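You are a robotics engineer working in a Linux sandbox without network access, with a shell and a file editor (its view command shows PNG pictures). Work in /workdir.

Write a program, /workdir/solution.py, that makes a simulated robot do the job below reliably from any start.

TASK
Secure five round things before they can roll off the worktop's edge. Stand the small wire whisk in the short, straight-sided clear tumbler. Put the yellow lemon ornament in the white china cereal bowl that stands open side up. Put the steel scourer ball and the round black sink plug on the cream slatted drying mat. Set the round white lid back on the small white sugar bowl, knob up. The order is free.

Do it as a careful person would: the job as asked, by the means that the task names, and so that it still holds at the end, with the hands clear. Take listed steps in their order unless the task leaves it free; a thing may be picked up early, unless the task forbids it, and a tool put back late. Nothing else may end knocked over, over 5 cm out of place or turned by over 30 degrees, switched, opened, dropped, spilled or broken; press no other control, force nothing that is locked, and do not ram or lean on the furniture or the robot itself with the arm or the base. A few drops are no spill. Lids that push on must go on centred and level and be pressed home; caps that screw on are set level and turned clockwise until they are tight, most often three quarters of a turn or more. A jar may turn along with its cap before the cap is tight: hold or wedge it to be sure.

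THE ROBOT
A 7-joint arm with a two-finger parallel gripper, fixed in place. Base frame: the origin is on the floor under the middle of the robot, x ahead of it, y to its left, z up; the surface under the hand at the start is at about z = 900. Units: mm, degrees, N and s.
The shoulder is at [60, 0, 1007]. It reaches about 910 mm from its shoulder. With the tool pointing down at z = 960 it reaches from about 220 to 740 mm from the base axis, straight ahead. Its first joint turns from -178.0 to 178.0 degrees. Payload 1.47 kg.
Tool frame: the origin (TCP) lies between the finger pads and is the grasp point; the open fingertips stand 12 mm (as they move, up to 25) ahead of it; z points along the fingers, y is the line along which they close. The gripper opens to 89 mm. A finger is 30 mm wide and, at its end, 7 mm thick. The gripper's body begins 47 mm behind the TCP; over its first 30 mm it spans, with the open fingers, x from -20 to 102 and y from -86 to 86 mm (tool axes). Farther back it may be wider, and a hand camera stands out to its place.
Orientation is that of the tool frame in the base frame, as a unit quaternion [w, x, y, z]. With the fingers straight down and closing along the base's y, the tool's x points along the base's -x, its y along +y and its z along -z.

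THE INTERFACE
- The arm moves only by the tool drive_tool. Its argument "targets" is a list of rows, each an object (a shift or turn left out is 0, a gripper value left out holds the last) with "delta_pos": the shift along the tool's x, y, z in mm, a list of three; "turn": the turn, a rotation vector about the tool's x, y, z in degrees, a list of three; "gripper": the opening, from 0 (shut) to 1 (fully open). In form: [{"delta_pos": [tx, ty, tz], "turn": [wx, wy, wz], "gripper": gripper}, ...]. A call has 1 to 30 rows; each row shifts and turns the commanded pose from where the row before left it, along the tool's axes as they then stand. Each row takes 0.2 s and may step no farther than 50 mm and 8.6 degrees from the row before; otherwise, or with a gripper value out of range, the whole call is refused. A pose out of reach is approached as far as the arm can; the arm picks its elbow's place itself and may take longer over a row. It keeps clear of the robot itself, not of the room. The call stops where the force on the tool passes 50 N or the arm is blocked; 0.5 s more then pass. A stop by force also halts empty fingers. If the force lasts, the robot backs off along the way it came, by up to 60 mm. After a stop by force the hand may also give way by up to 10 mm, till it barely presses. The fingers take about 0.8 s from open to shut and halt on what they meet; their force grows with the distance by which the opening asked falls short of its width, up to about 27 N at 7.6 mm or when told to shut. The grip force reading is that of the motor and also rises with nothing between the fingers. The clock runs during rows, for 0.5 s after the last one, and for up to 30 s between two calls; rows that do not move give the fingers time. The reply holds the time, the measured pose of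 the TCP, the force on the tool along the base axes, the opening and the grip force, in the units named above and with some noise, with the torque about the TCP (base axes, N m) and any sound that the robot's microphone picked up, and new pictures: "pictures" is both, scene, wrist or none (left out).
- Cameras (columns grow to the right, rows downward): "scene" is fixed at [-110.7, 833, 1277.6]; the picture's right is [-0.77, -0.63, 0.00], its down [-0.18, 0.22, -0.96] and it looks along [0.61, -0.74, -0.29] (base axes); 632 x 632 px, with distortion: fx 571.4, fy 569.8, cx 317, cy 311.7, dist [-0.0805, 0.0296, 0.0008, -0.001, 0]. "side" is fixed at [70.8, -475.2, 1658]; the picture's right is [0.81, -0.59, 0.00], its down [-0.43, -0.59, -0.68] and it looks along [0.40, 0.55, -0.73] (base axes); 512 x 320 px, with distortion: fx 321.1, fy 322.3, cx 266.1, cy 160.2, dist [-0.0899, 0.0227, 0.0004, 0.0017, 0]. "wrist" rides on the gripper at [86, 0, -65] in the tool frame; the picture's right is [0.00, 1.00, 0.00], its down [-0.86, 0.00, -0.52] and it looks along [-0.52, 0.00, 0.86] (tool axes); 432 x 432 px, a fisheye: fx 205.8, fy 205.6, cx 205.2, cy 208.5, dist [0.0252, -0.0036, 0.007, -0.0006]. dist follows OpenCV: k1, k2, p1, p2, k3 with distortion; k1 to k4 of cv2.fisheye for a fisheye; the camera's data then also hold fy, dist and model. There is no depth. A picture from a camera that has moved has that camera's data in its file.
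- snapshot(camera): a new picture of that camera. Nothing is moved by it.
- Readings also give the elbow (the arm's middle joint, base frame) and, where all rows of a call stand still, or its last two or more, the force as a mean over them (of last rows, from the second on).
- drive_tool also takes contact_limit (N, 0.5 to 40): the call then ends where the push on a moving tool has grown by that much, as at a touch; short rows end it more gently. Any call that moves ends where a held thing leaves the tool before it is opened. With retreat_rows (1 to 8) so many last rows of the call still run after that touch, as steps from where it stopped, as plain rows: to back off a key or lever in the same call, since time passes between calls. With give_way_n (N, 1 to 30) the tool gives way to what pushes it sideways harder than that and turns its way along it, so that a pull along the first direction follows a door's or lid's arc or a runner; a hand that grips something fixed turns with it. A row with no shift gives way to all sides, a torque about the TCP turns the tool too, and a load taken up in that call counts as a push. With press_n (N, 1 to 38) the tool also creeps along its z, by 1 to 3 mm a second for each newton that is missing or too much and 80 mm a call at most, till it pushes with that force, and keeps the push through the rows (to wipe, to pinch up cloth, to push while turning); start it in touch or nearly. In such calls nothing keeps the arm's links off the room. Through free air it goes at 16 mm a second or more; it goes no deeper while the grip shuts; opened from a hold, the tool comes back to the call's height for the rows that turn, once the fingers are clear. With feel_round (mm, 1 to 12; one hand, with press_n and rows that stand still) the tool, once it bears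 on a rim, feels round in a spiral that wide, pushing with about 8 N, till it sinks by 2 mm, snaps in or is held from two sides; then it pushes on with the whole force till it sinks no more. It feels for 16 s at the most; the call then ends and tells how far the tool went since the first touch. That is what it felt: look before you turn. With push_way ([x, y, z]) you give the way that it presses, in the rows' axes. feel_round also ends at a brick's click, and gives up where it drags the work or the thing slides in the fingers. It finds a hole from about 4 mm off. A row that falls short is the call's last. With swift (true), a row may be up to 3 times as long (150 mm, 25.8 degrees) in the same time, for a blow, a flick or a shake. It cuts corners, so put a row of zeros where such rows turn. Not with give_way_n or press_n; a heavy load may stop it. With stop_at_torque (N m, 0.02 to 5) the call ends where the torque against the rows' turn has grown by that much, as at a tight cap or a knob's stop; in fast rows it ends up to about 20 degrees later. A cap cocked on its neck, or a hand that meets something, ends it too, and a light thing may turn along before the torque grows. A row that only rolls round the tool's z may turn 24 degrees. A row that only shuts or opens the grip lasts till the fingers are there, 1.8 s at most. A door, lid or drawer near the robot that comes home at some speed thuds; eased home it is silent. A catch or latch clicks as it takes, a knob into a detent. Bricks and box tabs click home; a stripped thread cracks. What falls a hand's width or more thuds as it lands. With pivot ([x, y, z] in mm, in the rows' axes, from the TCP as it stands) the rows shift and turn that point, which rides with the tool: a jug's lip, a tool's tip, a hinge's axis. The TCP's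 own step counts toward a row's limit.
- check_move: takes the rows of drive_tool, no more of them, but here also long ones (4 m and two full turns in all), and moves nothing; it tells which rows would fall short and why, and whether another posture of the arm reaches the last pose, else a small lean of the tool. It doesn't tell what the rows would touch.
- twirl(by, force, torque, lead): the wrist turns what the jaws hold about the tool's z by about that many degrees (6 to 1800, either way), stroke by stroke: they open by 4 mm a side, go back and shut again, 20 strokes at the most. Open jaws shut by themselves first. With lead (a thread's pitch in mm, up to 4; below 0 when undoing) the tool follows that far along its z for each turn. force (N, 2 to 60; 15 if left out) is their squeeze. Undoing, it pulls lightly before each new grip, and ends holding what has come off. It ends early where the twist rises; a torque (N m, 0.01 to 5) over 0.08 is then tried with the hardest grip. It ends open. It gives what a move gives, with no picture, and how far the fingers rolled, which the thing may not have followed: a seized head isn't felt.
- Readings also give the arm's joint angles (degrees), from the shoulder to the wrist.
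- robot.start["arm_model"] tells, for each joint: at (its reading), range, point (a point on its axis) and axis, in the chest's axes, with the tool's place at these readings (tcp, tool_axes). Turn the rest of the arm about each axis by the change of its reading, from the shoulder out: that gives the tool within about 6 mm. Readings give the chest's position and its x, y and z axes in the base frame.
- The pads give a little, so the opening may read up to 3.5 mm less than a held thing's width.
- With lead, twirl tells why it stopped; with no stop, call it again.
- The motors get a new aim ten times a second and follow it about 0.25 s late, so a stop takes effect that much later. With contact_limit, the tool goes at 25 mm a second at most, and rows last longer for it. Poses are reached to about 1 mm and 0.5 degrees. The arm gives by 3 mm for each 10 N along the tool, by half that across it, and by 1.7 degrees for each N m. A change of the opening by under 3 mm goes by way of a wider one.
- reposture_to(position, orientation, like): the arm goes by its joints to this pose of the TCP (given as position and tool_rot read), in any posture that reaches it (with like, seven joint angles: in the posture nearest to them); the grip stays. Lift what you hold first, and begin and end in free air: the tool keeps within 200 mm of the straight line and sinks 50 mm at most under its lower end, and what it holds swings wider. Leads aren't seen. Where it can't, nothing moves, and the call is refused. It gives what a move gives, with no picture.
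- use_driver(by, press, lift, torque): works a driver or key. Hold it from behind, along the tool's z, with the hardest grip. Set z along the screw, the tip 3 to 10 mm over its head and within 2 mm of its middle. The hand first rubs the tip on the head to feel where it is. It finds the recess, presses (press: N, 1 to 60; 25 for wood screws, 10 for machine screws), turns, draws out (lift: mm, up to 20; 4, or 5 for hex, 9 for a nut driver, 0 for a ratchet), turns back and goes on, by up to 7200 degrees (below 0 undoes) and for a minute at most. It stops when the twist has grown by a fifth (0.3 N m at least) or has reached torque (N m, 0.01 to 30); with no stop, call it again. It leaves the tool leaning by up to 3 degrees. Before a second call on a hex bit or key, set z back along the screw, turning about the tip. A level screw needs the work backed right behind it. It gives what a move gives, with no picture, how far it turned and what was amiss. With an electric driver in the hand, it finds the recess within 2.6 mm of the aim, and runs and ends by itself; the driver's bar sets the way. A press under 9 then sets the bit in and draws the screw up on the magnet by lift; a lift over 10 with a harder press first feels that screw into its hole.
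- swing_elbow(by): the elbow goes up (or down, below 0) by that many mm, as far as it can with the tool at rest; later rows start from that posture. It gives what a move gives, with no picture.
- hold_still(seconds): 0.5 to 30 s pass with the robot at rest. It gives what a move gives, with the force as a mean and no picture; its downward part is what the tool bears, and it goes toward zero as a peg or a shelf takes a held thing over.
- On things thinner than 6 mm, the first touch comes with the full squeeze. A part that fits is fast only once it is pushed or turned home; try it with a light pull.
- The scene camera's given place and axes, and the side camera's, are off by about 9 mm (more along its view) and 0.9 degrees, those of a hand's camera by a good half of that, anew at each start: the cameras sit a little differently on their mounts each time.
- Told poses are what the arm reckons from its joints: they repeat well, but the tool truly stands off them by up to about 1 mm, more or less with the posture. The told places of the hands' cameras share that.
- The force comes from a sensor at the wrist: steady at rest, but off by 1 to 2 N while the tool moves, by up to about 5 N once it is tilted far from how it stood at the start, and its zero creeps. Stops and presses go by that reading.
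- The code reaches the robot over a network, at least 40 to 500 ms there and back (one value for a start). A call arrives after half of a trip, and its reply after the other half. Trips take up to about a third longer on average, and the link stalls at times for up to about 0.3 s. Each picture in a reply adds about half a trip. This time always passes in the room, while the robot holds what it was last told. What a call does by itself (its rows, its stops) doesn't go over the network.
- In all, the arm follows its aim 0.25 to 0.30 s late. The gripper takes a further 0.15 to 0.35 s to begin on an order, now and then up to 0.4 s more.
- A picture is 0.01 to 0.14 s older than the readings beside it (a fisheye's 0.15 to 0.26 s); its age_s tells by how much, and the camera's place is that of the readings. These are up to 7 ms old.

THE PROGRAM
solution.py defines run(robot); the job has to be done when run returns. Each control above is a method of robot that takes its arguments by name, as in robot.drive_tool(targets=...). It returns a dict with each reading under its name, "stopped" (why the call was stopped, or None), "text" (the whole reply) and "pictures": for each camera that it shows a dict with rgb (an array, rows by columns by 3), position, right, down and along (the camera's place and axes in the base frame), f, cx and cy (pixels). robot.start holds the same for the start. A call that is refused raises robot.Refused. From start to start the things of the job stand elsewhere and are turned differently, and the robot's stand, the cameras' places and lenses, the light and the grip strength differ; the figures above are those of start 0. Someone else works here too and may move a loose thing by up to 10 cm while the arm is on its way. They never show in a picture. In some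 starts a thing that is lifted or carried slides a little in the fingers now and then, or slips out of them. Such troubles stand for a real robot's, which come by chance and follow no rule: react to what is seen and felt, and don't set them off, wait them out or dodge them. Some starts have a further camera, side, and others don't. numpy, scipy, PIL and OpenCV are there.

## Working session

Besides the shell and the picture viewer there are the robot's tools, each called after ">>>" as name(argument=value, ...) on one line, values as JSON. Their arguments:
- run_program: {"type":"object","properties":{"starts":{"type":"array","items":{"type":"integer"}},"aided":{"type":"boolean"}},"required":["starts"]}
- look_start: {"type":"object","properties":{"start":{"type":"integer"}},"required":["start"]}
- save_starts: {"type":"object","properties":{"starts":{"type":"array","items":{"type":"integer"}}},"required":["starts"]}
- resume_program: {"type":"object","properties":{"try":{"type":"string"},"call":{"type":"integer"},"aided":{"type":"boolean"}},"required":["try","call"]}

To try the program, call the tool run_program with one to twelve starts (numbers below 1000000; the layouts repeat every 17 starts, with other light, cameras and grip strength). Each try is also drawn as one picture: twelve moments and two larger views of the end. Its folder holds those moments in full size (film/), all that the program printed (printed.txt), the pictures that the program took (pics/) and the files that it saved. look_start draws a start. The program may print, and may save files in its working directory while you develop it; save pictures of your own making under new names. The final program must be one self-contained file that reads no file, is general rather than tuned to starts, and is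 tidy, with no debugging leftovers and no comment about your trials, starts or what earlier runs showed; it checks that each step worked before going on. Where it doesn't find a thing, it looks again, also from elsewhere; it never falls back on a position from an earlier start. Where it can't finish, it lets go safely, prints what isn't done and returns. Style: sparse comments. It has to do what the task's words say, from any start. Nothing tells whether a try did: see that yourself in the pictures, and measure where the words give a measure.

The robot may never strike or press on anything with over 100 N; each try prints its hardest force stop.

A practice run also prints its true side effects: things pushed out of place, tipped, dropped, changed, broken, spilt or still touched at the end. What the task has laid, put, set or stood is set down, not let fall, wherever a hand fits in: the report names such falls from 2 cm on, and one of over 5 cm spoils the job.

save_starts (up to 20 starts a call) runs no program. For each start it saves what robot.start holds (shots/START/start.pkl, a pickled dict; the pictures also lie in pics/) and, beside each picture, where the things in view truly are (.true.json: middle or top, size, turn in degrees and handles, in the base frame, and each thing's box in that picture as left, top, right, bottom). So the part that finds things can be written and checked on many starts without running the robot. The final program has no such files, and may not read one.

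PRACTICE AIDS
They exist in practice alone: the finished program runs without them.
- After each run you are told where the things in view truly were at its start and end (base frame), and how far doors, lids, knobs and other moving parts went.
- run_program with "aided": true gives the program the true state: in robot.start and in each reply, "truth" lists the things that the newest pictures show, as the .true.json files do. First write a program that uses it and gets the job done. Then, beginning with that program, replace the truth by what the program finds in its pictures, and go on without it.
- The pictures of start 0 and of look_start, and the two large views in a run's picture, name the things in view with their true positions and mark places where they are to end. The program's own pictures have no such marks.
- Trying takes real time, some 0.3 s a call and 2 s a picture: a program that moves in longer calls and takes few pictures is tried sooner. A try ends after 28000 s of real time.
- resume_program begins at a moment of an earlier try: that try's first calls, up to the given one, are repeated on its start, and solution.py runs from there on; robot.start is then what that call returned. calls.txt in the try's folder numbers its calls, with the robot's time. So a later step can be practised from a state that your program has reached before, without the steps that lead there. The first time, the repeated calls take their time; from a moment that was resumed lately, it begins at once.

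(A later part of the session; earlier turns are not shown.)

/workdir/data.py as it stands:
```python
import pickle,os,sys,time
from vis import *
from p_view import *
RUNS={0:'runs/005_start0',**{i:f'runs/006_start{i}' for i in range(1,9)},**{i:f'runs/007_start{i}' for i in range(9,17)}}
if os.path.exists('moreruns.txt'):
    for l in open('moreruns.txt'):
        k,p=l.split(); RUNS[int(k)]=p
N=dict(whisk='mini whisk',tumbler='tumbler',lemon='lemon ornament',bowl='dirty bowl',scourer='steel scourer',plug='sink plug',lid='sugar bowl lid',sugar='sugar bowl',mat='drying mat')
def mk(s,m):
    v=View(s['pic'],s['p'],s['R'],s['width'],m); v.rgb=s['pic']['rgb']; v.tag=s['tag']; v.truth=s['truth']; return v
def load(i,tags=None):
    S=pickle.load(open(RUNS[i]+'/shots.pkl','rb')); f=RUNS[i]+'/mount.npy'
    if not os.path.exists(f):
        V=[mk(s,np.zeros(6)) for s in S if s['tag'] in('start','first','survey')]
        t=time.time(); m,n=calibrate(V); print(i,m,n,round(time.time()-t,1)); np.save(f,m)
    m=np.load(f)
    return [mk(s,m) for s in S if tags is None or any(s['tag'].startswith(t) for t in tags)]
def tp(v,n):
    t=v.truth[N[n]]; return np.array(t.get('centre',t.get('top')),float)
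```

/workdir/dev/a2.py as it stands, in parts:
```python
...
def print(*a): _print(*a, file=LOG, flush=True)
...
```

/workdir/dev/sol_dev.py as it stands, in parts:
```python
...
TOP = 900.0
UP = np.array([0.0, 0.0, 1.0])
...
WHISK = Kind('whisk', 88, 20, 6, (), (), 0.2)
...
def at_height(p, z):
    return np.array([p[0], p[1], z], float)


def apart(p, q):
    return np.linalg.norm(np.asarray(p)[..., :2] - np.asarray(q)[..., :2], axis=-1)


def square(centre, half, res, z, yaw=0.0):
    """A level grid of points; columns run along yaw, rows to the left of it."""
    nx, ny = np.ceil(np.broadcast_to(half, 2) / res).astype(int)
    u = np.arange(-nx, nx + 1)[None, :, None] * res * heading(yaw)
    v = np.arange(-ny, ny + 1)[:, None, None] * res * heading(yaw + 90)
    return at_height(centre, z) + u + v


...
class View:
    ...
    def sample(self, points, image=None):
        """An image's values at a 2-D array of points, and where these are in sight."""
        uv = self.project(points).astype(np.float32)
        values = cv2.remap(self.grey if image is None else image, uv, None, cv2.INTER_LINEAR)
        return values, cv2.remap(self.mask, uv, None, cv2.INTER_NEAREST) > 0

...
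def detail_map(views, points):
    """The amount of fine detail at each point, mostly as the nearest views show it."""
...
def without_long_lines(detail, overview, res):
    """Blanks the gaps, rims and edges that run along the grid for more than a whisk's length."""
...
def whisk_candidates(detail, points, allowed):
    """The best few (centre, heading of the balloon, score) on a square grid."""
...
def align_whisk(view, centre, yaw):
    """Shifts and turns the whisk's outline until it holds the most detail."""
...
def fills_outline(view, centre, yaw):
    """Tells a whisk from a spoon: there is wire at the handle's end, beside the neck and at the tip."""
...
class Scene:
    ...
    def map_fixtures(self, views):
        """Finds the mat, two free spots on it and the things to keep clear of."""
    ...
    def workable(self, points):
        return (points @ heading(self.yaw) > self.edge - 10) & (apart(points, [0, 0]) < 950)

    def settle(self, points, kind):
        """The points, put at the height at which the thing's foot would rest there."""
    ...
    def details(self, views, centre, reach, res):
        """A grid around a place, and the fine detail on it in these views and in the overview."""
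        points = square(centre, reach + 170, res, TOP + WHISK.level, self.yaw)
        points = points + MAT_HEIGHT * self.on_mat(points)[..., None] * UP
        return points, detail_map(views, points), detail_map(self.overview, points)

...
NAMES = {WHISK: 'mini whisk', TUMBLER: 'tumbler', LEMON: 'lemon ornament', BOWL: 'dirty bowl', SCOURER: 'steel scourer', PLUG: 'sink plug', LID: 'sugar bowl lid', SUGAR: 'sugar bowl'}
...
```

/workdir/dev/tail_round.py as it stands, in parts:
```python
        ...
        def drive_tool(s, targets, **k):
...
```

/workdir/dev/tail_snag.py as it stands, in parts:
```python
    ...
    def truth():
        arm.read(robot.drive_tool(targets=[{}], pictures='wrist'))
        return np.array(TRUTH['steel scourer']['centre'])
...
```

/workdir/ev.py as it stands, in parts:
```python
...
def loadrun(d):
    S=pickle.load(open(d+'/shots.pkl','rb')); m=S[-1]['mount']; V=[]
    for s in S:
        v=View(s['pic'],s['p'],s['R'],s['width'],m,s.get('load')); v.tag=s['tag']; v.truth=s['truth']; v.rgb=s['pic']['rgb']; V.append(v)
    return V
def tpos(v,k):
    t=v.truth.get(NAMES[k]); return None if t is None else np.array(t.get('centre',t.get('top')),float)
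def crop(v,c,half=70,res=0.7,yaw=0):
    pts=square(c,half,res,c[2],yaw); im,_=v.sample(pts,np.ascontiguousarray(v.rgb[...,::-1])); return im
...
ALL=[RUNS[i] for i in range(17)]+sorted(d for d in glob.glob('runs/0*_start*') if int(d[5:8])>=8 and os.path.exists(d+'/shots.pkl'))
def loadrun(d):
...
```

```bash
cd /workdir && grep -n -E "candidates|whisk|SEARCH|SETBACK" runs/016_start63/log.txt | head -60; echo; grep -n -E "candidates|  whisk" runs/016_start*/log.txt | head -80
```

```text
185:== whisk 235.8
186:SEARCH whisk
187:  candidates False [(0.13, 'off [-43.9 171.8]'), (0.12, 'off [-1.4 -0.7]'), (0.08, 'off [-407.3  427.8]'), (0.07, 'off [-152.8  317.5]')]
190: shot 27 search_whisk/overlook
191:  whisk 0.21 0.23 [257.5 616.7 919. ] 314.0000000000023 off [-39.5 167.7]
194: shot 28 pick_whisk
195:  whisk 0.18 0.22 [258.2 616.5 919. ] 316.00000000000307 off [-38.8 167.5]
196:SETBACK it is out of reach
199:== whisk 285.2
202: shot 29 pick_whisk
203:  whisk 0.19 0.21 [255.4 619.6 919. ] 316.00000000000153 off [-41.6 170.6]
204:SETBACK it is out of reach
207:== whisk 299.1
210: shot 30 pick_whisk
211:  whisk 0.18 0.21 [255.6 619.7 919. ] 317.00000000000307 off [-41.4 170.7]
212:SETBACK it is out of reach
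215:== whisk 313.5
218: shot 31 pick_whisk
219:  whisk 0.19 0.22 [254.6 621.  919. ] 317.0000000000023 off [-42.4 172. ]
220:SETBACK it is out of reach
223:== whisk 327.2
226: shot 32 pick_whisk
227:  whisk 0.2 0.21 [256.9 618.5 919. ] 317.0000000000023 off [-40.1 169.5]
228:SETBACK it is out of reach
231:== whisk 341.4
234: shot 33 pick_whisk
235:  whisk 0.19 0.21 [258.8 616.2 919. ] 316.00000000000307 off [-38.2 167.2]
236:SETBACK it is out of reach
239:== whisk 354.2
242: shot 34 pick_whisk
243:  whisk 0.2 0.21 [258.  616.8 919. ] 316.00000000000307 off [-39.  167.8]
244:SETBACK it is out of reach
247:== whisk 366.7
250: shot 35 pick_whisk
251:  whisk 0.19 0.21 [258.5 616.7 919. ] 317.00000000000153 off [-38.5 167.7]
252:SETBACK it is out of reach

runs/016_start60/log.txt:222:  candidates False [(0.25, 'off [-7. -1.]'), (0.12, 'off [-81. 417.]'), (0.11, 'off [179. 399.]'), (0.11, 'off [ 43. 293.]')]
runs/016_start60/log.txt:226:  whisk 0.33 0.43 [478.2 158.3 906. ] 3.0 off [1.2 1.3]
runs/016_start60/log.txt:230:  whisk 0.33 0.41 [477.6 158.4 906. ] 3.0 off [0.6 1.4]
runs/016_start61/log.txt:172:  candidates False [(0.24, 'off [-0.1  0.8]'), (0.1, 'off [-323.9  279.4]'), (0.1, 'off [-96.2  82.8]'), (0.09, 'off [-280.1  377. ]')]
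runs/016_start61/log.txt:176:  whisk 0.38 0.44 [191.3 555.8 906. ] 48.0000000000023 off [0.3 0.8]
runs/016_start61/log.txt:180:  whisk 0.35 0.44 [191.  555.7 906. ] 48.0000000000023 off [0.  0.7]
runs/016_start62/log.txt:170:  candidates False [(0.17, 'off [-2.2 -1.8]'), (0.14, 'off [-355.8  238.7]'), (0.11, 'off [-246.9  302.3]'), (0.1, 'off [-99.8 324.9]')]
runs/016_start62/log.txt:174:  whisk 0.3 0.36 [260.9 485.4 906. ] 48.00000000000307 off [-0.1  1.4]
runs/016_start62/log.txt:178:  whisk 0.28 0.37 [259.9 484.4 906. ] 48.0 off [-1.1  0.4]
runs/016_start63/log.txt:187:  candidates False [(0.13, 'off [-43.9 171.8]'), (0.12, 'off [-1.4 -0.7]'), (0.08, 'off [-407.3  427.8]'), (0.07, 'off [-152.8  317.5]')]
runs/016_start63/log.txt:191:  whisk 0.21 0.23 [257.5 616.7 919. ] 314.0000000000023 off [-39.5 167.7]
runs/016_start63/log.txt:195:  whisk 0.18 0.22 [258.2 616.5 919. ] 316.00000000000307 off [-38.8 167.5]
runs/016_start63/log.txt:203:  whisk 0.19 0.21 [255.4 619.6 919. ] 316.00000000000153 off [-41.6 170.6]
runs/016_start63/log.txt:211:  whisk 0.18 0.21 [255.6 619.7 919. ] 317.00000000000307 off [-41.4 170.7]
runs/016_start63/log.txt:219:  whisk 0.19 0.22 [254.6 621.  919. ] 317.0000000000023 off [-42.4 172. ]
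runs/016_start63/log.txt:227:  whisk 0.2 0.21 [256.9 618.5 919. ] 317.0000000000023 off [-40.1 169.5]
runs/016_start63/log.txt:235:  whisk 0.19 0.21 [258.8 616.2 919. ] 316.00000000000307 off [-38.2 167.2]
runs/016_start63/log.txt:243:  whisk 0.2 0.21 [258.  616.8 919. ] 316.00000000000307 off [-39.  167.8]
runs/016_start63/log.txt:251:  whisk 0.19 0.21 [258.5 616.7 919. ] 317.00000000000153 off [-38.5 167.7]
runs/016_start64/log.txt:173:  candidates False [(0.21, 'off [ -8.1 -10.2]'), (0.14, 'off [-15.2 141.1]'), (0.13, 'off [-254.2  216. ]'), (0.11, 'off [-81.7 207.6]')]
runs/016_start64/log.txt:177:  whisk 0.27 0.38 [332.1 484.4 906. ] 48.00000000000307 off [0.1 0.4]
runs/016_start64/log.txt:181:  whisk 0.3 0.37 [332.2 484.4 906. ] 48.00000000000154 off [0.2 0.4]
runs/016_start65/log.txt:172:  candidates False [(0.24, 'off [-6.4 -8.8]'), (0.14, 'off [-355.8  238.7]'), (0.1, 'off [-244.  308.]'), (0.1, 'off [-386.9  416.9]')]
runs/016_start65/log.txt:176:  whisk 0.35 0.44 [261.4 484.6 906. ] 48.0000000000023 off [0.4 0.6]
runs/016_start65/log.txt:180:  whisk 0.34 0.45 [261.1 484.  906. ] 48.0 off [ 0.1 -0. ]
runs/016_start66/log.txt:174:  candidates False [(0.25, 'off [-3. -1.]'), (0.13, 'off [-79. 423.]'), (0.12, 'off [ 135. -903.]'), (0.1, 'off [ 45. 389.]')]
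runs/016_start66/log.txt:178:  whisk 0.35 0.39 [479.2 207.3 906. ] 3.0 off [2.2 0.3]
runs/016_start66/log.txt:182:  whisk 0.3 0.35 [478.6 207.7 906. ] 3.0 off [1.6 0.7]
runs/016_start67/log.txt:186:  candidates False [(0.26, 'off [-0.4 -2. ]'), (0.12, 'off [-119.2  102.6]'), (0.1, 'off [ 619.1 -454.6]'), (0.09, 'off [-297.4  286.5]')]
runs/016_start67/log.txt:190:  whisk 0.36 0.45 [262.4 554.7 906. ] 48.00000000000154 off [ 0.4 -0.3]
runs/016_start67/log.txt:194:  whisk 0.38 0.43 [262.6 555.2 906. ] 48.00000000000307 off [0.6 0.2]
runs/016_start68/log.txt:172:  candidates False [(0.22, 'off [-9. -1.]'), (0.11, 'off [ -1. 407.]'), (0.09, 'off [ 77. 353.]'), (0.07, 'off [ 307. -843.]')]
runs/016_start68/log.txt:176:  whisk 0.33 0.39 [476.6 307.6 906. ] 3.0 off [-0.4  0.6]
runs/016_start68/log.txt:180:  whisk 0.35 0.4 [476.8 307.9 906. ] 3.0 off [-0.2  0.9]
runs/016_start69/log.txt:172:  candidates False [(0.22, 'off [ -9.9 -12.3]'), (0.14, 'off [-391.8  392.2]'), (0.1, 'off [-52.3 112.2]'), (0.09, 'off [-188.1  301.7]')]
runs/016_start69/log.txt:176:  whisk 0.28 0.37 [295.7 518.2 906. ] 48.00000000000307 off [-1.3 -1.8]
runs/016_start69/log.txt:180:  whisk 0.33 0.37 [295.4 518.3 906. ] 48.00000000000307 off [-1.6 -1.7]
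runs/016_start70/log.txt:194:  candidates False [(0.16, 'off [-2.2 -1.8]'), (0.12, 'off [-94.1 327.8]'), (0.1, 'off [-306.3  299.5]'), (0.09, 'off [-467.5  302.3]')]
runs/016_start70/log.txt:198:  whisk 0.26 0.34 [260.6 483.2 906. ] 48.00000000000307 off [-0.4 -0.8]
runs/016_start70/log.txt:202:  whisk 0.27 0.35 [260.9 483.7 906. ] 48.00000000000307 off [-0.1 -0.3]
runs/016_start71/log.txt:213:  candidates False [(0.15, 'off [211.   -3.3]'), (0.1, 'off [278.9  67.4]'), (0.1, 'off [73.8 99.9]'), (0.09, 'off [257.7 365.8]')]
runs/016_start71/log.txt:217:  whisk 0.24 0.3 [ 678.4 -205.9  906. ] 226.99999999999847 off [213.4   0.1]
runs/016_start71/log.txt:222:  whisk 0.14 0.3 [ 683.3 -201.3  906. ] 224.99999999999847 off [218.3   4.7]
runs/016_start71/log.txt:230:  whisk 0.14 0.3 [ 683.7 -200.8  906. ] 224.99999999999847 off [218.7   5.2]
runs/016_start71/log.txt:233:  whisk 0.16 0.31 [ 689.6 -193.5  906. ] 43.99999999999846 off [224.6  12.5]
runs/016_start71/log.txt:237:  whisk 0.13 0.36 [ 675.4 -208.4  906. ] 43.99999999999846 off [210.4  -2.4]
runs/016_start71/log.txt:241:  whisk 0.18 0.33 [ 683.3 -199.4  906. ] 43.99999999999846 off [218.3   6.6]
runs/016_start71/log.txt:245:  whisk 0.13 0.15 [ 581.7 -155.4  919. ] 228.99999999999847 off [116.7  50.6]
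runs/016_start71/log.txt:249:  whisk 0.17 0.31 [ 689.7 -193.4  906. ] 43.99999999999846 off [224.7  12.6]
runs/016_start71/log.txt:253:  whisk 0.13 0.31 [ 677.6 -207.1  906. ] 43.99999999999846 off [212.6  -1.1]
runs/016_start71/log.txt:257:  whisk 0.16 0.19 [ 586.3 -152.8  919. ] 229.99999999999847 off [121.3  53.2]
runs/016_start71/log.txt:262:  whisk 0.14 0.18 [638.  -91.3 906. ] 38.99999999999846 off [173.  114.7]
runs/016_start71/log.txt:265:  whisk 0.14 0.3 [ 745.8 -135.8  919. ] 224.99999999999847 off [280.8  70.2]
runs/016_start71/log.txt:269:  whisk 0.2 0.22 [ 737.8 -138.1  919. ] 48.99999999999846 off [272.8  67.9]
runs/016_start71/log.txt:294:  candidates True [(0.15, 'off [ 5.9 -1.9]'), (0.06, 'off [116.2  74.5]'), (0.02, 'off [ 4.5 92.9]'), (0.02, 'off [182.7  -9. ]')]
runs/016_start71/log.txt:298:  whisk 0.38 0.32 [ 465.4 -205.9  906. ] 309.99999999999847 off [0.4 0.1]
runs/016_start71/log.txt:302:  whisk 0.36 0.33 [ 465.  -205.1  906. ] 309.9999999999992 off [0.  0.9]
runs/016_start71/log.txt:315:  whisk 0.41 0.33 [ 464.9 -204.9  906. ] 309.9999999999992 off [-0.1  1.1]
```

```bash
cd /workdir && grep -n "shot" runs/016_start71/log.txt | sed -n 25,60p | tr '\n' ';'; cat sh2.py; cat mont.py; python - <<'E'
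from ev import *
V=loadrun('runs/016_start71')
ims=[]
for i,c,y in ((32,[678.4,-205.9,906],227),(33,[683.3,-201.3,906],225),(35,[683.3,-201.3,906],225),(37,[683.3,-201.3,906],225)):
    ims.append(crop(V[i],np.array(c),130,0.7,y))
import cv2
cv2.imwrite('v/a.png',np.vstack([np.hstack(ims[:2]),np.hstack(ims[2:])]))
E
```

```text
180: shot 24 pick;189: shot 25 place;209: shot 26 is_secured/overlook;216: shot 27 search_whisk/overlook;221: shot 28 pick_whisk;229: shot 29 pick_whisk;232: shot 30 pick_whisk/overlook;236: shot 31 pick_whisk;240: shot 32 pick_whisk/overlook;244: shot 33 pick_whisk;248: shot 34 pick_whisk/overlook;252: shot 35 pick_whisk;256: shot 36 pick_whisk/overlook;261: shot 37 pick_whisk/search_whisk/overlook;264: shot 38 pick_whisk/search_whisk/overlook;268: shot 39 pick_whisk;276: shot 40 search_whisk;278: shot 41 search_whisk;280: shot 42 search_whisk;282: shot 43 search_whisk;284: shot 44 search_whisk;286: shot 45 search_whisk;288: shot 46 search_whisk;290: shot 47 search_whisk;293: shot 48 search_whisk;297: shot 49 search_whisk/overlook;301: shot 50 pick_whisk;305: shot 51 pick_whisk;314: shot 52 pick_whisk;318: shot 53 pick_whisk;329: shot 54 place_whisk;342: shot 55 is_secured/overlook;344: shot 56 is_secured/overlook;349: shot 57 sweep;351: shot 58 sweep;353: shot 59 sweep;import sys,pickle,cv2,numpy as np
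from mont import mont
S=pickle.load(open(sys.argv[1]+'/shots.pkl','rb')); ims=[]
for a in sys.argv[2:]:
  for i in (range(int(a.split('-')[0]),int(a.split('-')[1])+1) if '-' in a else [int(a)]):
    if i>=len(S): continue
    s=S[i]; im=np.ascontiguousarray(s['pic']['rgb'][...,::-1]); cv2.putText(im,f"{i} {s['tag']}",(2,425),0,0.5,(0,0,255),1); ims.append(im)
cv2.imwrite('v/a.png',mont(ims,4) if len(ims)<=8 else mont(ims,6,(300,300)))
import cv2,numpy as np,sys
def mont(ims,cols,size=None):
    if size: ims=[cv2.resize(i,size,interpolation=cv2.INTER_CUBIC) for i in ims]
    h=max(i.shape[0] for i in ims); w=max(i.shape[1] for i in ims)
    rows=(len(ims)+cols-1)//cols
    o=np.zeros((rows*h,cols*w,3),np.uint8)
    for k,i in enumerate(ims):
        if i.ndim==2: i=cv2.cvtColor(i,cv2.COLOR_GRAY2BGR)
        o[k//cols*h:k//cols*h+i.shape[0],k%cols*w:k%cols*w+i.shape[1]]=i
    return o
```

View /workdir/v/a.png

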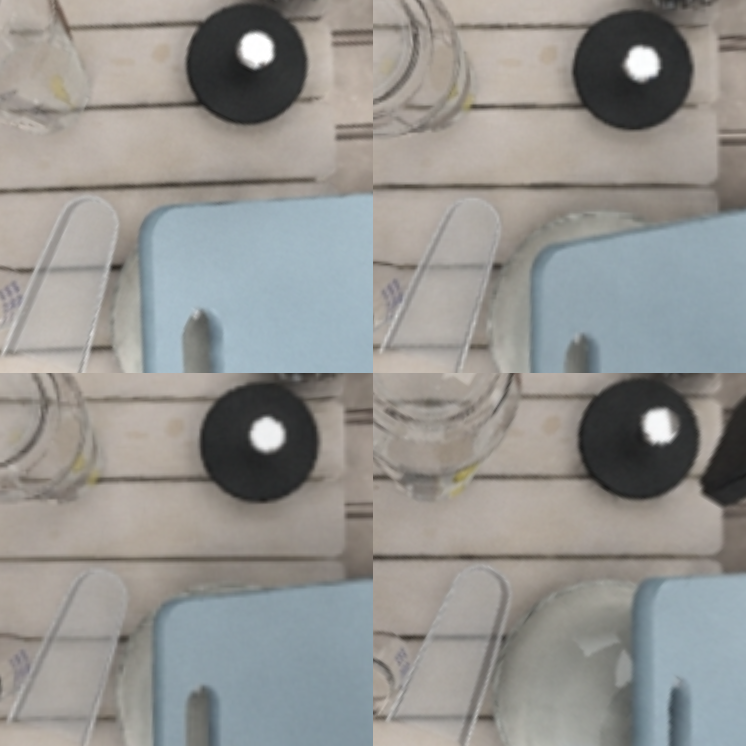

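```bash
cd /workdir && nproc && cat > t50.py <<'E'
from ev import *
from multiprocessing import Pool
cv2.setNumThreads(1)
def work(d):
    try:
        V=loadrun(d)
        if len(V)<12 or 'survey' not in V[1].tag: return []
        ov=[v for v in V if 'survey' in v.tag]
        sc=Scene(ov); sc.map_fixtures(ov)
    except Exception as e:
        print(d,e); return []
    out=[]; rng=np.random.default_rng(0)
    for i,v in enumerate(V):
        if 'survey' in v.tag or 'sweep' in v.tag or v.at[2]>1185 or 'place_whisk' in v.tag: continue
        c=tpos(v,WHISK)
        if c is None: continue
        t=v.truth[NAMES[WHISK]]
        flat=c[2]<935
        wh='whisk' in v.tag
        if not wh and rng.random()<0.5: continue
        look=v.at+v.axes[:,2]*((TOP-v.at[2])/v.axes[2,2]); look=(look+at_height(v.at,TOP))/2
        nears=[look]
        if flat and wh and apart(c,v.at)<200: nears=[at_height(c,TOP)]
        for near in nears:
            points,now,before=sc.details([v],near,130,1.5)
            new=np.maximum(now-np.maximum(before-np.median(before[before>0]),0),0)
            w=(apart(points,near)<130)*sc.workable(points)
            for mode,det in enumerate((without_long_lines(now,before,1.5),new)):
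                for rank,(ce,yaw,s) in enumerate(whisk_candidates(det,points,w)[:2]):
                    if s<0.09: continue
                    ce,yaw,f=align_whisk(v,sc.settle(ce,WHISK)+6*UP,yaw)
                    pts=square(ce,(110,30),1,ce[2],yaw)
                    rgb,seen=v.sample(pts,v.rgb)
                    out.append(dict(d=d,i=i,tag=v.tag,mode=mode,rank=rank,s=s,f=f,fill=fills_outline(v,ce,yaw),ce=ce,yaw=yaw,err=apart(ce,c) if flat else 999,t=t,rgb=rgb,seen=seen,det=detail_map([v],pts),grey=v.sample(pts)[0],h=v.at[2],width=v.width))
    return out
if __name__=='__main__':
    ds=[d for d in ALL if os.path.exists(d+'/shots.pkl')]
    print(len(ds))
    with Pool(os.cpu_count()) as p: R=sum(p.map(work,ds,1),[])
    pickle.dump(R,open('t50.pkl','wb')); print(len(R))
E
time timeout 570 python t50.py
```

```text
2
73
real	9m30.049s
user	0m0.856s
sys	0m0.152s
```

```bash
cd /workdir && pkill -f t50.py; sed -i 's/^    with Pool.*/    R=[]\n    with Pool(2) as p:\n        for r in p.imap_unordered(work,ds): R+=r; pickle.dump(R,open("t50.pkl","wb")); print(len(R),flush=True)/; s/if not wh and rng.random()<0.5/if not wh and rng.random()<0.7/' t50.py && export OMP_NUM_THREADS=1 OPENBLAS_NUM_THREADS=1 && (nohup python t50.py > t50.log 2>&1 &) ; sleep 120; cat t50.log; top -bn1 | head -12
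```

```text
73
0
0
0
0
0
0
0
0
0
0
0
0
0
0
0
0
0
20
top - 00:39:28 up  9:03,  0 users,  load average: 2.00, 1.83, 1.10
Tasks: 81 total, 3 running, 78 sleep, 0 d-sleep, 0 stopped, 0 zombie
%Cpu(s): 46.8 us,  0.0 sy,  0.0 ni,  0.0 id,  0.0 wa,  0.0 hi,  0.0 si, 53.2 st 
MiB Mem :   3984.7 total,   2209.4 free,   1221.6 used,    784.9 buff/cache     
MiB Swap:      0.0 total,      0.0 free,      0.0 used.   2763.1 avail Mem 

  PID USER      PR  NI    VIRT    RES    SHR S  %CPU  %MEM     TIME+ COMMAND
 6709 agent     20   0  587868 276024  24548 R  51.7   6.8   1:18.72 python3.13
 6710 agent     20   0 1000600 689336  24548 R  42.3  16.9   1:14.49 python3.13
    1 root      10 -10   65796  13436   9996 S   0.0   0.3   2:18.57 process_a+
    2 root      20   0       0      0      0 S   0.0   0.0   0:00.02 kthreadd
    3 root      20   0       0      0      0 S   0.0   0.0   0:00.00 pool_work+
```

```bash
cd /workdir && ls runs/017_start71 runs/017_start71/* | head -50; sed -n 18,75p runs/016_start71/log.txt | cut -c1-200; cat runs/017_start71/printed.txt | head -40; cat dev/tail_snag.py
```

```text
runs/017_start71/calls.txt
runs/017_start71/film.png
runs/017_start71/printed.txt
runs/017_start71/solution.py
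runs/017_start71/strip.png

runs/017_start71:
calls.txt
film
film.png
pics
printed.txt
solution.py
strip.png

runs/017_start71/film:
00_0s.png
01_6s.png
02_12s.png
03_17s.png
04_23s.png
05_28s.png
06_70s.png
07_75s.png
08_82s.png
09_88s.png
10_93s.png
11_97s.png

runs/017_start71/pics:
048_wrist.json
048_wrist.png
049_wrist.json
049_wrist.png
050_wrist.json
050_wrist.png
051_wrist.json
051_wrist.png
 shot 8 survey/sweep
 go 30.3 [ 621.9 -262.  1180. ] err [ 0.8 -1.  -0.9] 0.3 F [-0.5, 0.7, -0.6] w 88.7 0.0 J [-41, 11, 19, 77, -5, 66, 2] 
 shot 9 survey/sweep
calibrated [ 3.7  2.8 -1.7 -0.1 -0.2 -0. ] 1564 0.0
mat 0.059 74596.0
  locate cereal bowl 0.64 [ 399. -599.]  off [-0.9 -0.8]
  spot cereal bowl [ 399.1 -598.8  900. ] off [-0.9 -0.8]
  locate tumbler 0.54 [ 505. -435.]  off [-1.1 -0.1]
  spot tumbler [ 504.9 -435.1  900. ] off [-1.1 -0.1]
  locate sugar bowl 0.66 [  48. -653.]  off [-0.7  0.4]
  spot sugar bowl [  48.3 -652.6  900. ] off [-0.7  0.4]
  locate lid 0.71 [ 206. -508.]  off [0.1 0.2]
  spot lid [ 206.1 -507.8  900. ] off [0.1 0.2]
  locate lemon 0.78 [ 381. -264.]  off [ 0.6 -0.4]
  spot lemon [ 380.5 -264.4  900. ] off [ 0.5 -0.4]
  locate sink plug 0.67 [ 295. -393.]  off [0.1 0.6]
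  spot sink plug [ 295.  -393.4  900. ] off [-0.   0.6]
  locate scourer 0.81 [ 203. -314.]  off [-0.   1.2]
  spot scourer [ 202.8 -313.8  900. ] off [-0.2  1.2]
survey -45.0 288.0 [[ 593. -180.  913.]
 [ 554.  -99.  913.]] 1082
== scourer 31.2
 plan 0 0 0
 go 64.3 [ 202.8 -313.8 1179.7] err [-0.2 -0.2 -0.1] 0.1 F [-0.3, 0.4, 0.3] w 88.7 0.0 J [-65, -21, 0, 102, 0, 98, 0] 
 go 70.2 [ 202.8 -313.8 1048.9] err [ 0.1 -0.2 -0.1] 0.1 F [-0.4, 0.3, 0.1] w 88.7 0.0 J [-63, -26, -1, 128, 0, 77, 0] 
 shot 10 pick
  spot scourer [ 201.  -311.5  900. ] off [-2.   3.5]
 grip 89 88.7 0.0 
 go 75.4 [ 201.  -311.5  983.9] err [-0.4 -0.   0.1] 0.1 F [-0.2, 0.0, -0.1] w 88.7 0.1 J [-64, -25, 0, 138, 0, 67, 0] 
 shot 11 pick
  close (array([ 201.5, -313.1,  900. ]), 'off [-1.5  1.9]')
 go 77.8 [ 201.  -311.5  968.9] err [-0.   0.6  0.4] 0.0 F [-0.2, 0.1, 0.1] w 88.7 0.1 J [-64, -25, 0, 140, 0, 64, 0] 
 go 80.1 [ 201.  -311.5  928.9] err [ 0.3  0.4 -0.4] 0.1 F [-0.1, 0.2, 0.3] w 88.7 0.0 J [-64, -22, -1, 145, 0, 56, 0] 
 grip 40 43.1 11.9 
 go 83.0 [ 201.1 -311.4  953.8] err [-0.1  0.4 -0.1] 0.3 F [-0.9, -0.1, -0.4] w 42.8 11.1 J [-64, -24, -1, 142, 0, 61, 0] 
  true [204.0, -316.0, 936.0] None None
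 place roll -105
 go 84.3 [ 201.1 -311.3  994.2] err [-0.2  0.2  0.6] 0.5 F [-0.6, 1.0, 0.3] w 42.8 10.8 J [-63, -26, -1, 137, -1, 68, 0] 
 go 87.5 [ 592.6 -179.5  994.2] err [ 0.2 -0.4 -0.7] 0.3 F [-0.2, 0.6, -0.4] w 42.8 10.0 J [-45, 19, 32, 90, -11, 72, 112] 
 go 89.0 [ 592.6 -179.5  974.2] err [-0.3 -0.1  0.2] 0.2 F [-0.2, 0.3, -0.1] w 42.4 9.6 J [-45, 20, 32, 93, -10, 69, 112] 
 go 90.4 [ 592.6 -179.5  958.2] err [-0.1 -0.4  0.2] 0.3 F [-0.4, 0.4, -0.4] w 42.4 10.2 J [-45, 20, 31, 94, -11, 67, 112] 
 go 92.6 [ 592.6 -179.5  924.2] err [ 0.2 -0.2 23.7] 0.3 F [-0.1, 0.6, 2.3] w 42.8 10.1 J [-45, 21, 31, 96, -11, 66, 112] stopped in row 8: the force on the tool changed by as much as was asked; the c
 rest 3.7
  true [588.0, -185.0, 930.0] None None
 grip 84 83.6 0.1 
 go 95.6 [ 592.8 -179.7 1017.9] err [-0.2  0.2 -1.1] 0.4 F [-0.2, 0.2, -0.3] w 83.6 0.2 J [-43, 19, 30, 87, -9, 76, 111] 
 grip 89 88.3 0.2 
 go 98.2 [ 592.7 -179.6 1093. ] err [-0.   0.9 -0.4] 0.2 F [-0.7, 0.0, -0.2] w 88.3 0.1 J [-40, 20, 29, 72, -9, 89, 111] 
 go 102.1 [ 535.9 -160.4 1093. ] err [-0.2  0.4 -0.5] 0.3 F [-0.2, 0.3, -0.4] w 88.7 0.1 J [-54, -9, 32, 109, 6, 63, -4] 
 go 103.2 [ 535.9 -160.4 1083. ] err [0.1 0.3 0.4] 0.2 F [-0.2, 0.1, 0.2] w 88.7 0.0 J [-54, -9, 32, 110, 6, 62, -4] 
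 shot 12 is_secured/overlook
  spot scourer [ 516.1 -148.2  913. ] off [-1.9  1.8]
== sink plug 104.0
 plan 0 0 0
 go 107.0 [ 295.  -393.4 1083.1] err [-0.8  1.  -0.1] 0.3 F [-0.6, 1.2, 0.3] w 88.7 0.0 J [-69, -4, 9, 102, 1, 81, 0] 
 go 108.7 [ 295.  -393.4 1058.5] err [-0.8  0.5 -0.6] 0.2 F [-0.3, 0.6, 0.2] w 88.7 0.0 J [-69, -4, 9, 106, 0, 77, 0] 
 shot 13 pick
  spot sink plug [ 294.1 -393.7  900. ] off [-0.9  0.3]
93.5 [592.4, -179.9, 948.1] 42.8 [-0.2, 0.9, 2.4] [{'name': 'steel scourer', 'centre': [588.0, -185.0, 930.0], 'corners': [[599.0, -218.0, 943.0], [615.0, -161.0, 937.0], [581.0, -153.0, 922.0], [554.0, -197.0, 936.0]], 'top_z': 948.0}]
95.2 [592.6, -179.9, 947.7] 84.4 [-0.4, -0.1, 0.2] [{'name': 'steel scourer', 'centre': [508.0, -168.0, 933.0], 'corners': [[535.0, -198.0, 941.0], [551.0, -151.0, 939.0], [490.0, -137.0, 932.0], [475.0, -187.0, 930.0]], 'top_z': 954.0}]
96.2 [592.6, -179.5, 970.4] 84.4 [-0.5, 0.7, -0.1] [{'name': 'steel scourer', 'centre': [508.0, -170.0, 949.0], 'corners': [[535.0, -198.0, 961.0], [551.0, -150.0, 962.0], [489.0, -139.0, 947.0], [476.0, -188.0, 950.0]], 'top_z': 975.0}]
97.3 [591.9, -179.4, 1017.4] 84.4 [-0.1, 0.2, -0.4] [{'name': 'steel scourer', 'centre': [514.0, -183.0, 994.0], 'corners': [[549.0, -199.0, 1006.0], [547.0, -156.0, 1008.0], [484.0, -163.0, 992.0], [492.0, -213.0, 991.0]], 'top_z': 1022.0}]

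def run(robot):
    arm = Arm(robot); arm.unfold(); arm.grip(OPEN)
    rng = np.random.default_rng(int(robot.start['pictures']['wrist']['rgb'].astype(int).sum()))
    def truth():
        arm.read(robot.drive_tool(targets=[{}], pictures='wrist'))
        return np.array(TRUTH['steel scourer']['centre'])
    home = np.array(TRUTH['steel scourer']['centre']); az = azimuth(home)
    arm.move(at_height(home, 1150), tool(az)); arm.move(at_height(home, 1000)); c = truth()
    stats = {}
    for n in range(N):
        sq, depth = PARAMS[n % len(PARAMS)]
        R = tool(az + rng.uniform(-40, 40)); off = np.array([rng.choice([-1, 1]) * rng.uniform(3, 10), rng.uniform(-4, 4), 0])
        z = TOP + 17 + fingertip(sq + 3) - depth + rng.uniform(-1, 1.5)
        p = at_height(c, z) + R @ off
        arm.move(at_height(p, 985), R); arm.move(p, step=20); arm.grip(sq); w, f = arm.width, arm.reply['grasp_force']
        arm.move(p + 30 * UP, step=15)
        q = at_height(home, z) + R @ off
        arm.move(q + 9 * UP, step=25); f2 = arm.reply['grasp_force']
        arm.move(q - 10 * UP, step=2, contact_limit=3); rest = arm.at[2] - z
        arm.grip(OPEN); arm.move(at_height(arm.p, 985), step=25); c = truth()
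        bad = c[2] > 935 or apart(c, home) > 20
        stats.setdefault((sq, depth), []).append((bad, w, f, f2, rest, apart(c, home)))
        if bad:
            print('SNAG', n, sq, depth, off.round(1), c, home)
            for _ in range(6):
                if c[2] < 930: break
                arm.grip(0); arm.grip(OPEN); arm.move(arm.p + 40 * R[:, 0], step=45); arm.move(arm.p - 40 * R[:, 0], step=45); c = truth(); print('  shake', c)
            if c[2] > 930 or c[2] < 900: break
    for k, v in stats.items():
        v = np.array(v, float); print(k, len(v), 'snags', v[:, 0].sum(), 'mean', v[:, 1:].mean(0).round(1), 'min', v[:, 1:].min(0).round(1), 'max', v[:, 1:].max(0).round(1))
N = 60
PARAMS = [(40, 11), (34, 11), (54, 11)]
```

```bash
cd /workdir && wc -l t50.log; tail -2 t50.log; sed -n 20,40p runs/016_start71/calls.txt | cut -c1-170; cat runs/017_start71/solution.py | tail -22
```

```text
19 t50.log
0
20
20 31.2 s drive_tool
21 64.3 s drive_tool
22 70.2 s drive_tool
23 71.0 s drive_tool
24 72.1 s drive_tool
25 75.4 s drive_tool
26 76.3 s drive_tool
27 77.8 s drive_tool
28 80.1 s drive_tool
29 81.5 s drive_tool
30 83.0 s drive_tool
31 84.3 s drive_tool
32 87.5 s drive_tool
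33 89.0 s drive_tool
34 90.4 s drive_tool
35 92.6 s drive_tool
36 94.3 s drive_tool
37 95.6 s drive_tool
38 96.6 s drive_tool
39 98.2 s drive_tool
40 102.1 s drive_tool
import cv2, numpy as np
def run(robot):
    ims=[]
    def shot(r):
        ims.append(np.ascontiguousarray(r['pictures']['wrist']['rgb'][...,::-1]))
        t=[x for x in r['truth'] if x['name']=='steel scourer']
        print(r['time_s'],r['position'],r['width'],r['ft_force'],t)
    shot(robot.drive_tool(targets=[{}],pictures='wrist'))
    shot(robot.drive_tool(targets=[{'gripper':84/88.8}],pictures='wrist'))
    shot(robot.drive_tool(targets=[{'delta_pos':[0,0,-23.3]}],pictures='wrist'))
    shot(robot.drive_tool(targets=[{'delta_pos':[0,0,-23.3]}]*2,pictures='wrist'))
    cv2.imwrite('strip.png',np.hstack(ims))
```

```bash
cd /workdir; cat > solution.py <<'E'
import cv2, numpy as np
def run(robot):
    ims=[]
    def shot(r,tag=''):
        ims.append(np.ascontiguousarray(r['pictures']['wrist']['rgb'][...,::-1]))
        t=[x['centre'] for x in r['truth'] if x['name']=='steel scourer']
        print(tag,r['time_s'],r['position'],r['width'],r['grasp_force'],r['ft_force'],t)
    shot(robot.drive_tool(targets=[{}],pictures='wrist'))
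    for w in (50,58,66,74,84):
        shot(robot.drive_tool(targets=[{'gripper':w/88.8}],pictures='wrist'),w)
    shot(robot.drive_tool(targets=[{'delta_pos':[0,0,-18]}],pictures='wrist'),'up18')
    shot(robot.drive_tool(targets=[{'delta_pos':[0,0,-18]}],pictures='wrist'),'up36')
    cv2.imwrite('strip.png',np.vstack([np.hstack(ims[:4]),np.hstack(ims[4:8])]))
E
```

```text
(no output)
```

>>> resume_program(try="016_start71", call=35, aided=true)

```text
start 71: the program ran to its end; ended at 102 s after 8 calls; force stops 0; side effects: scourer is still touched; picture: runs/019_start71/film.png
truly, at the start (base frame, mm): mini whisk middle [484.0, -191.0, 908.0], turned -132.0 degrees; tumbler middle [506.0, -435.0, 946.0], turned -36.0 degrees; lemon ornament middle [380.0, -264.0, 923.0], turned -172.0 degrees; dirty bowl top [400.0, -598.0, 908.0], turned 47.0 degrees; steel scourer middle [203.0, -315.0, 917.0], turned -168.0 degrees; drying mat top [665.0, -170.0, 914.0], turned -135.0 degrees; sink plug middle [295.0, -394.0, 916.0], turned -114.0 degrees; sugar bowl lid middle [206.0, -508.0, 918.0], turned 3.0 degrees; sugar bowl middle [49.0, -653.0, 932.0], turned -29.0 degrees; cereal bowl middle [400.0, -598.0, 934.0], turned 47.0 degrees
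truly, at the end (base frame, mm): mini whisk middle [473.0, -197.0, 908.0], turned 32.0 degrees; tumbler middle [506.0, -435.0, 946.0], turned -36.0 degrees; lemon ornament middle [380.0, -264.0, 923.0], turned -172.0 degrees; dirty bowl top [400.0, -598.0, 908.0], turned 47.0 degrees; steel scourer middle [511.0, -170.0, 959.0]; drying mat top [665.0, -170.0, 914.0], turned -135.0 degrees; sink plug middle [295.0, -394.0, 916.0], turned -114.0 degrees; sugar bowl lid middle [206.0, -508.0, 918.0], turned 3.0 degrees; sugar bowl middle [49.0, -653.0, 932.0], turned -29.0 degrees; mat slat middle [647.0, -119.0, 908.0], turned to 0.0 degrees (shut 0.0, open 178.0); stone drying mat middle [686.0, -157.0, 908.0], turned -135.0 degrees; mat slat middle [609.0, -80.0, 907.0], turned to 1.6 degrees (shut 0.0, open 178.0); tulip glass middle [697.0, -87.0, 980.0], turned -135.0 degrees; mat slat middle [725.0, -196.0, 908.0], turned to -0.0 degrees (shut 0.0, open 178.0); mat slat middle [570.0, -41.0, 907.0], turned to 1.6 degrees (shut 0.0, open 178.0); bowl middle [728.0, -284.0, 949.0], turned -135.0 degrees
truly, parts that move: mat slat turns from 0 (shut) to 178 (open) degrees: 0.1 at the start, 0 to 0.1 on the way, 0 at the end; mat slat turns from 0 (shut) to 178 (open) degrees: 1.6 at the start, 1.6 to 1.6 on the way, 1.6 at the end; mat slat turns from 0 (shut) to 178 (open) degrees: -0.1 at the start, -0.1 to -0 on the way, -0 at the end; mat slat turns from 0 (shut) to 178 (open) degrees: 1.6 at the start, 1.6 to 1.6 on the way, 1.6 at the end
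 93.5 [592.4, -179.9, 948.1] 42.8 10.4 [-0.2, 0.9, 2.4] [[588.0, -185.0, 930.0]]
50 94.9 [592.9, -179.8, 947.0] 52.1 5.4 [0.2, 0.1, 1.1] [[588.0, -184.0, 931.0]]
58 96.2 [592.8, -179.7, 947.1] 58.7 2.5 [0.1, 0.4, 0.4] [[587.0, -184.0, 932.0]]
66 97.6 [592.9, -180.0, 947.1] 65.5 0.0 [0.1, 0.1, 0.0] [[521.0, -189.0, 931.0]]
74 98.9 [592.8, -179.9, 947.1] 73.5 0.2 [-0.3, 0.1, 0.1] [[515.0, -180.0, 930.0]]
84 100.3 [592.7, -180.1, 947.1] 83.6 0.0 [-0.2, 0.3, 0.2] [[511.0, -178.0, 931.0]]
up18 101.2 [592.3, -178.9, 964.7] 83.6 0.1 [-0.4, 0.0, 0.2] [[511.0, -173.0, 939.0]]
up36 102.2 [592.8, -179.7, 982.4] 83.6 0.0 [0.2, 0.2, -0.5] [[511.0, -173.0, 960.0]]
```

View /workdir/runs/019_start71/strip.png

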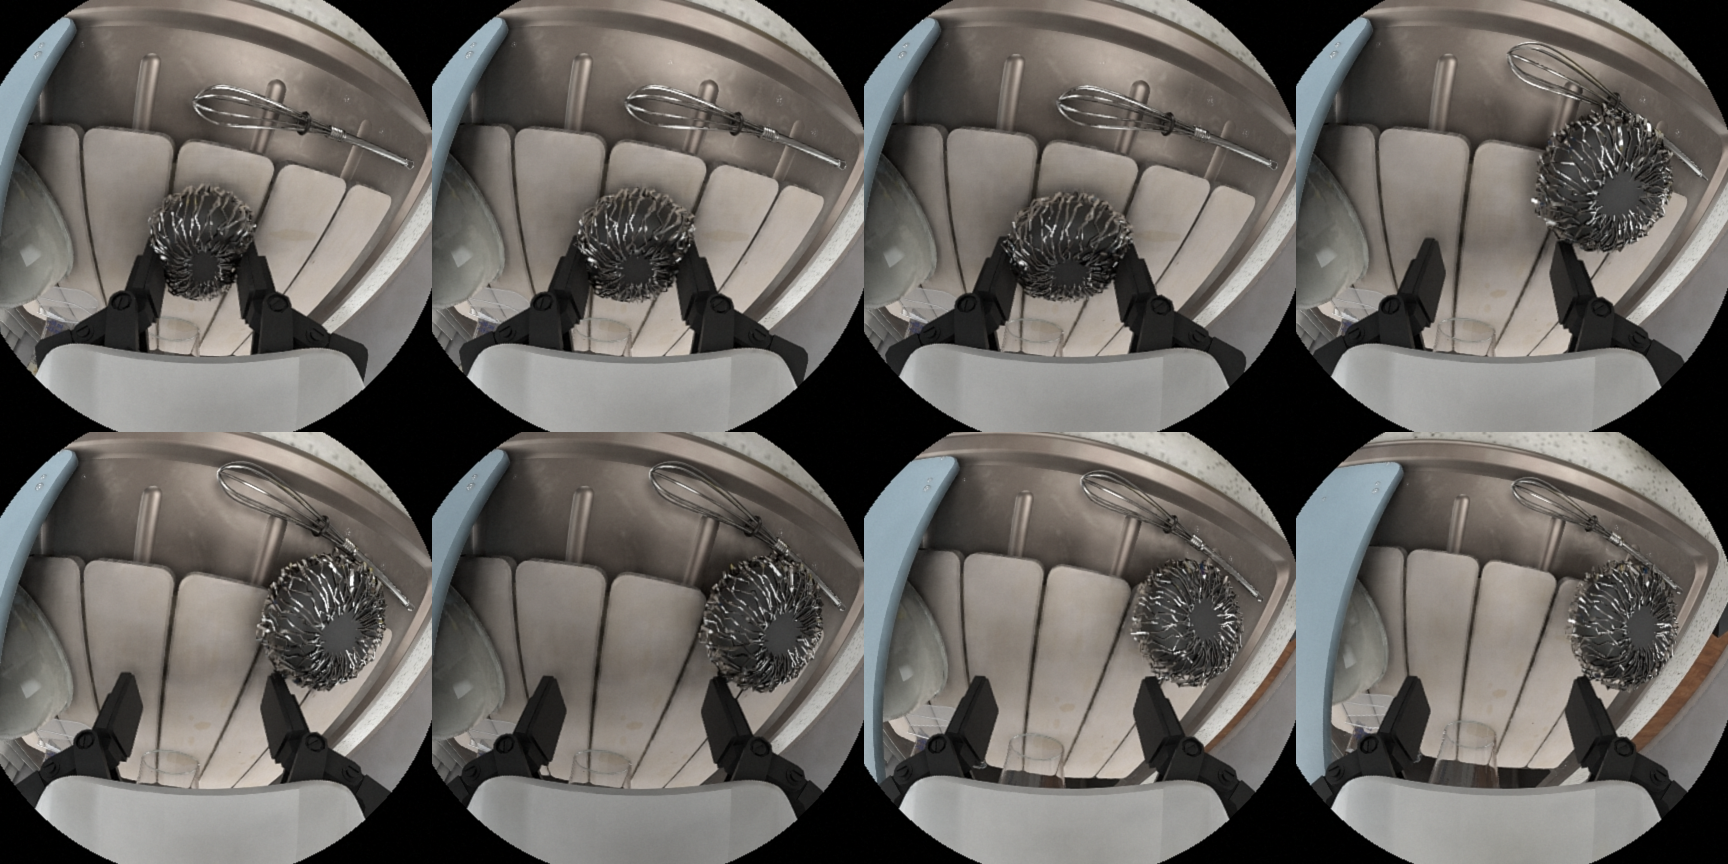

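```bash
cd /workdir && cat > solution.py <<'E'
import cv2, numpy as np
def run(robot):
    ims=[]
    def shot(r,tag=''):
        ims.append(np.ascontiguousarray(r['pictures']['wrist']['rgb'][...,::-1]))
        t=[x['centre'] for x in r['truth'] if x['name']=='steel scourer']
        print(tag,r['time_s'],r['position'],r['width'],r['grasp_force'],r['ft_force'],t)
    def do(tag,rows,**k): shot(robot.drive_tool(targets=rows,pictures='wrist',**k),tag)
    do('open',[{'gripper':84/88.8}])
    do('up',[{'delta_pos':[0,0,-16]}])
    do('shut',[{'gripper':30/88.8}])
    do('up',[{'delta_pos':[0,0,-10]}])
    do('back',[{'delta_pos':[-30,0,0]}])
    do('fore',[{'delta_pos':[30,0,0]}])
    do('roll',[{'turn':[0,0,24]},{'turn':[0,0,-24]},{'turn':[0,0,-24]},{'turn':[0,0,24]}])
    do('up',[{'delta_pos':[0,0,-10]}])
    cv2.imwrite('strip.png',cv2.resize(np.vstack([np.hstack(ims[:4]),np.hstack(ims[4:8])]),None,fx=.6,fy=.6))
E
```

```text
(no output)
```

>>> resume_program(try="016_start71", call=35, aided=true)

```text
start 71: the program ran to its end; ended at 103 s after 8 calls; force stops 0; side effects: none; picture: runs/020_start71/film.png
truly, at the start (base frame, mm): mini whisk middle [484.0, -191.0, 908.0], turned -132.0 degrees; tumbler middle [506.0, -435.0, 946.0], turned -36.0 degrees; lemon ornament middle [380.0, -264.0, 923.0], turned -172.0 degrees; dirty bowl top [400.0, -598.0, 908.0], turned 47.0 degrees; steel scourer middle [203.0, -315.0, 917.0], turned -168.0 degrees; drying mat top [665.0, -170.0, 914.0], turned -135.0 degrees; sink plug middle [295.0, -394.0, 916.0], turned -114.0 degrees; sugar bowl lid middle [206.0, -508.0, 918.0], turned 3.0 degrees; sugar bowl middle [49.0, -653.0, 932.0], turned -29.0 degrees; cereal bowl middle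 [400.0, -598.0, 934.0], turned 47.0 degrees
truly, at the end (base frame, mm): mini whisk middle [472.0, -199.0, 908.0], turned 35.0 degrees; tumbler middle [506.0, -435.0, 946.0], turned -36.0 degrees; lemon ornament middle [380.0, -264.0, 923.0], turned -172.0 degrees; dirty bowl top [400.0, -598.0, 908.0], turned 47.0 degrees; steel scourer middle [529.0, -203.0, 932.0]; drying mat top [665.0, -170.0, 914.0], turned -135.0 degrees; sink plug middle [295.0, -394.0, 916.0], turned -114.0 degrees; sugar bowl lid middle [206.0, -508.0, 918.0], turned 3.0 degrees; sugar bowl middle [49.0, -653.0, 932.0], turned -29.0 degrees; mat slat middle [647.0, -119.0, 908.0], turned to 0.0 degrees (shut 0.0, open 178.0); stone drying mat middle [686.0, -157.0, 908.0], turned -135.0 degrees; mat slat middle [609.0, -80.0, 907.0], turned to 1.6 degrees (shut 0.0, open 178.0); tulip glass middle [697.0, -87.0, 980.0], turned -135.0 degrees; mat slat middle [725.0, -196.0, 908.0], turned to -0.0 degrees (shut 0.0, open 178.0); mat slat middle [570.0, -41.0, 907.0], turned to 1.6 degrees (shut 0.0, open 178.0); bowl middle [728.0, -284.0, 949.0], turned -135.0 degrees
truly, parts that move: mat slat turns from 0 (shut) to 178 (open) degrees: 0.1 at the start, 0 to 0.1 on the way, 0 at the end; mat slat turns from 0 (shut) to 178 (open) degrees: 1.6 at the start, 1.6 to 1.6 on the way, 1.6 at the end; mat slat turns from 0 (shut) to 178 (open) degrees: -0.1 at the start, -0.1 to -0 on the way, -0 at the end; mat slat turns from 0 (shut) to 178 (open) degrees: 1.6 at the start, 1.6 to 1.6 on the way, 1.6 at the end
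open 94.3 [592.8, -179.6, 947.4] 83.6 0.0 [-0.3, 0.3, 0.1] [[509.0, -171.0, 931.0]]
up 95.2 [592.2, -179.5, 962.9] 83.6 0.1 [-0.5, 0.0, -0.3] [[511.0, -173.0, 939.0]]
shut 97.0 [592.3, -179.7, 962.9] 30.4 0.0 [0.2, 0.3, -0.4] [[537.0, -200.0, 933.0]]
up 98.0 [592.6, -179.6, 972.6] 30.4 0.1 [-0.1, 0.5, -0.4] [[529.0, -203.0, 932.0]]
back 99.0 [609.8, -154.2, 973.5] 30.4 0.2 [-0.4, 0.5, -0.1] [[529.0, -203.0, 932.0]]
fore 100.2 [592.3, -180.1, 973.1] 30.4 0.0 [0.0, 0.6, 0.3] [[529.0, -203.0, 932.0]]
roll 101.7 [592.7, -180.4, 973.6] 30.4 0.1 [-0.2, 0.4, -0.4] [[529.0, -203.0, 932.0]]
up 102.6 [592.3, -179.8, 983.3] 30.4 0.1 [-0.4, 0.3, 0.1] [[529.0, -203.0, 932.0]]
```

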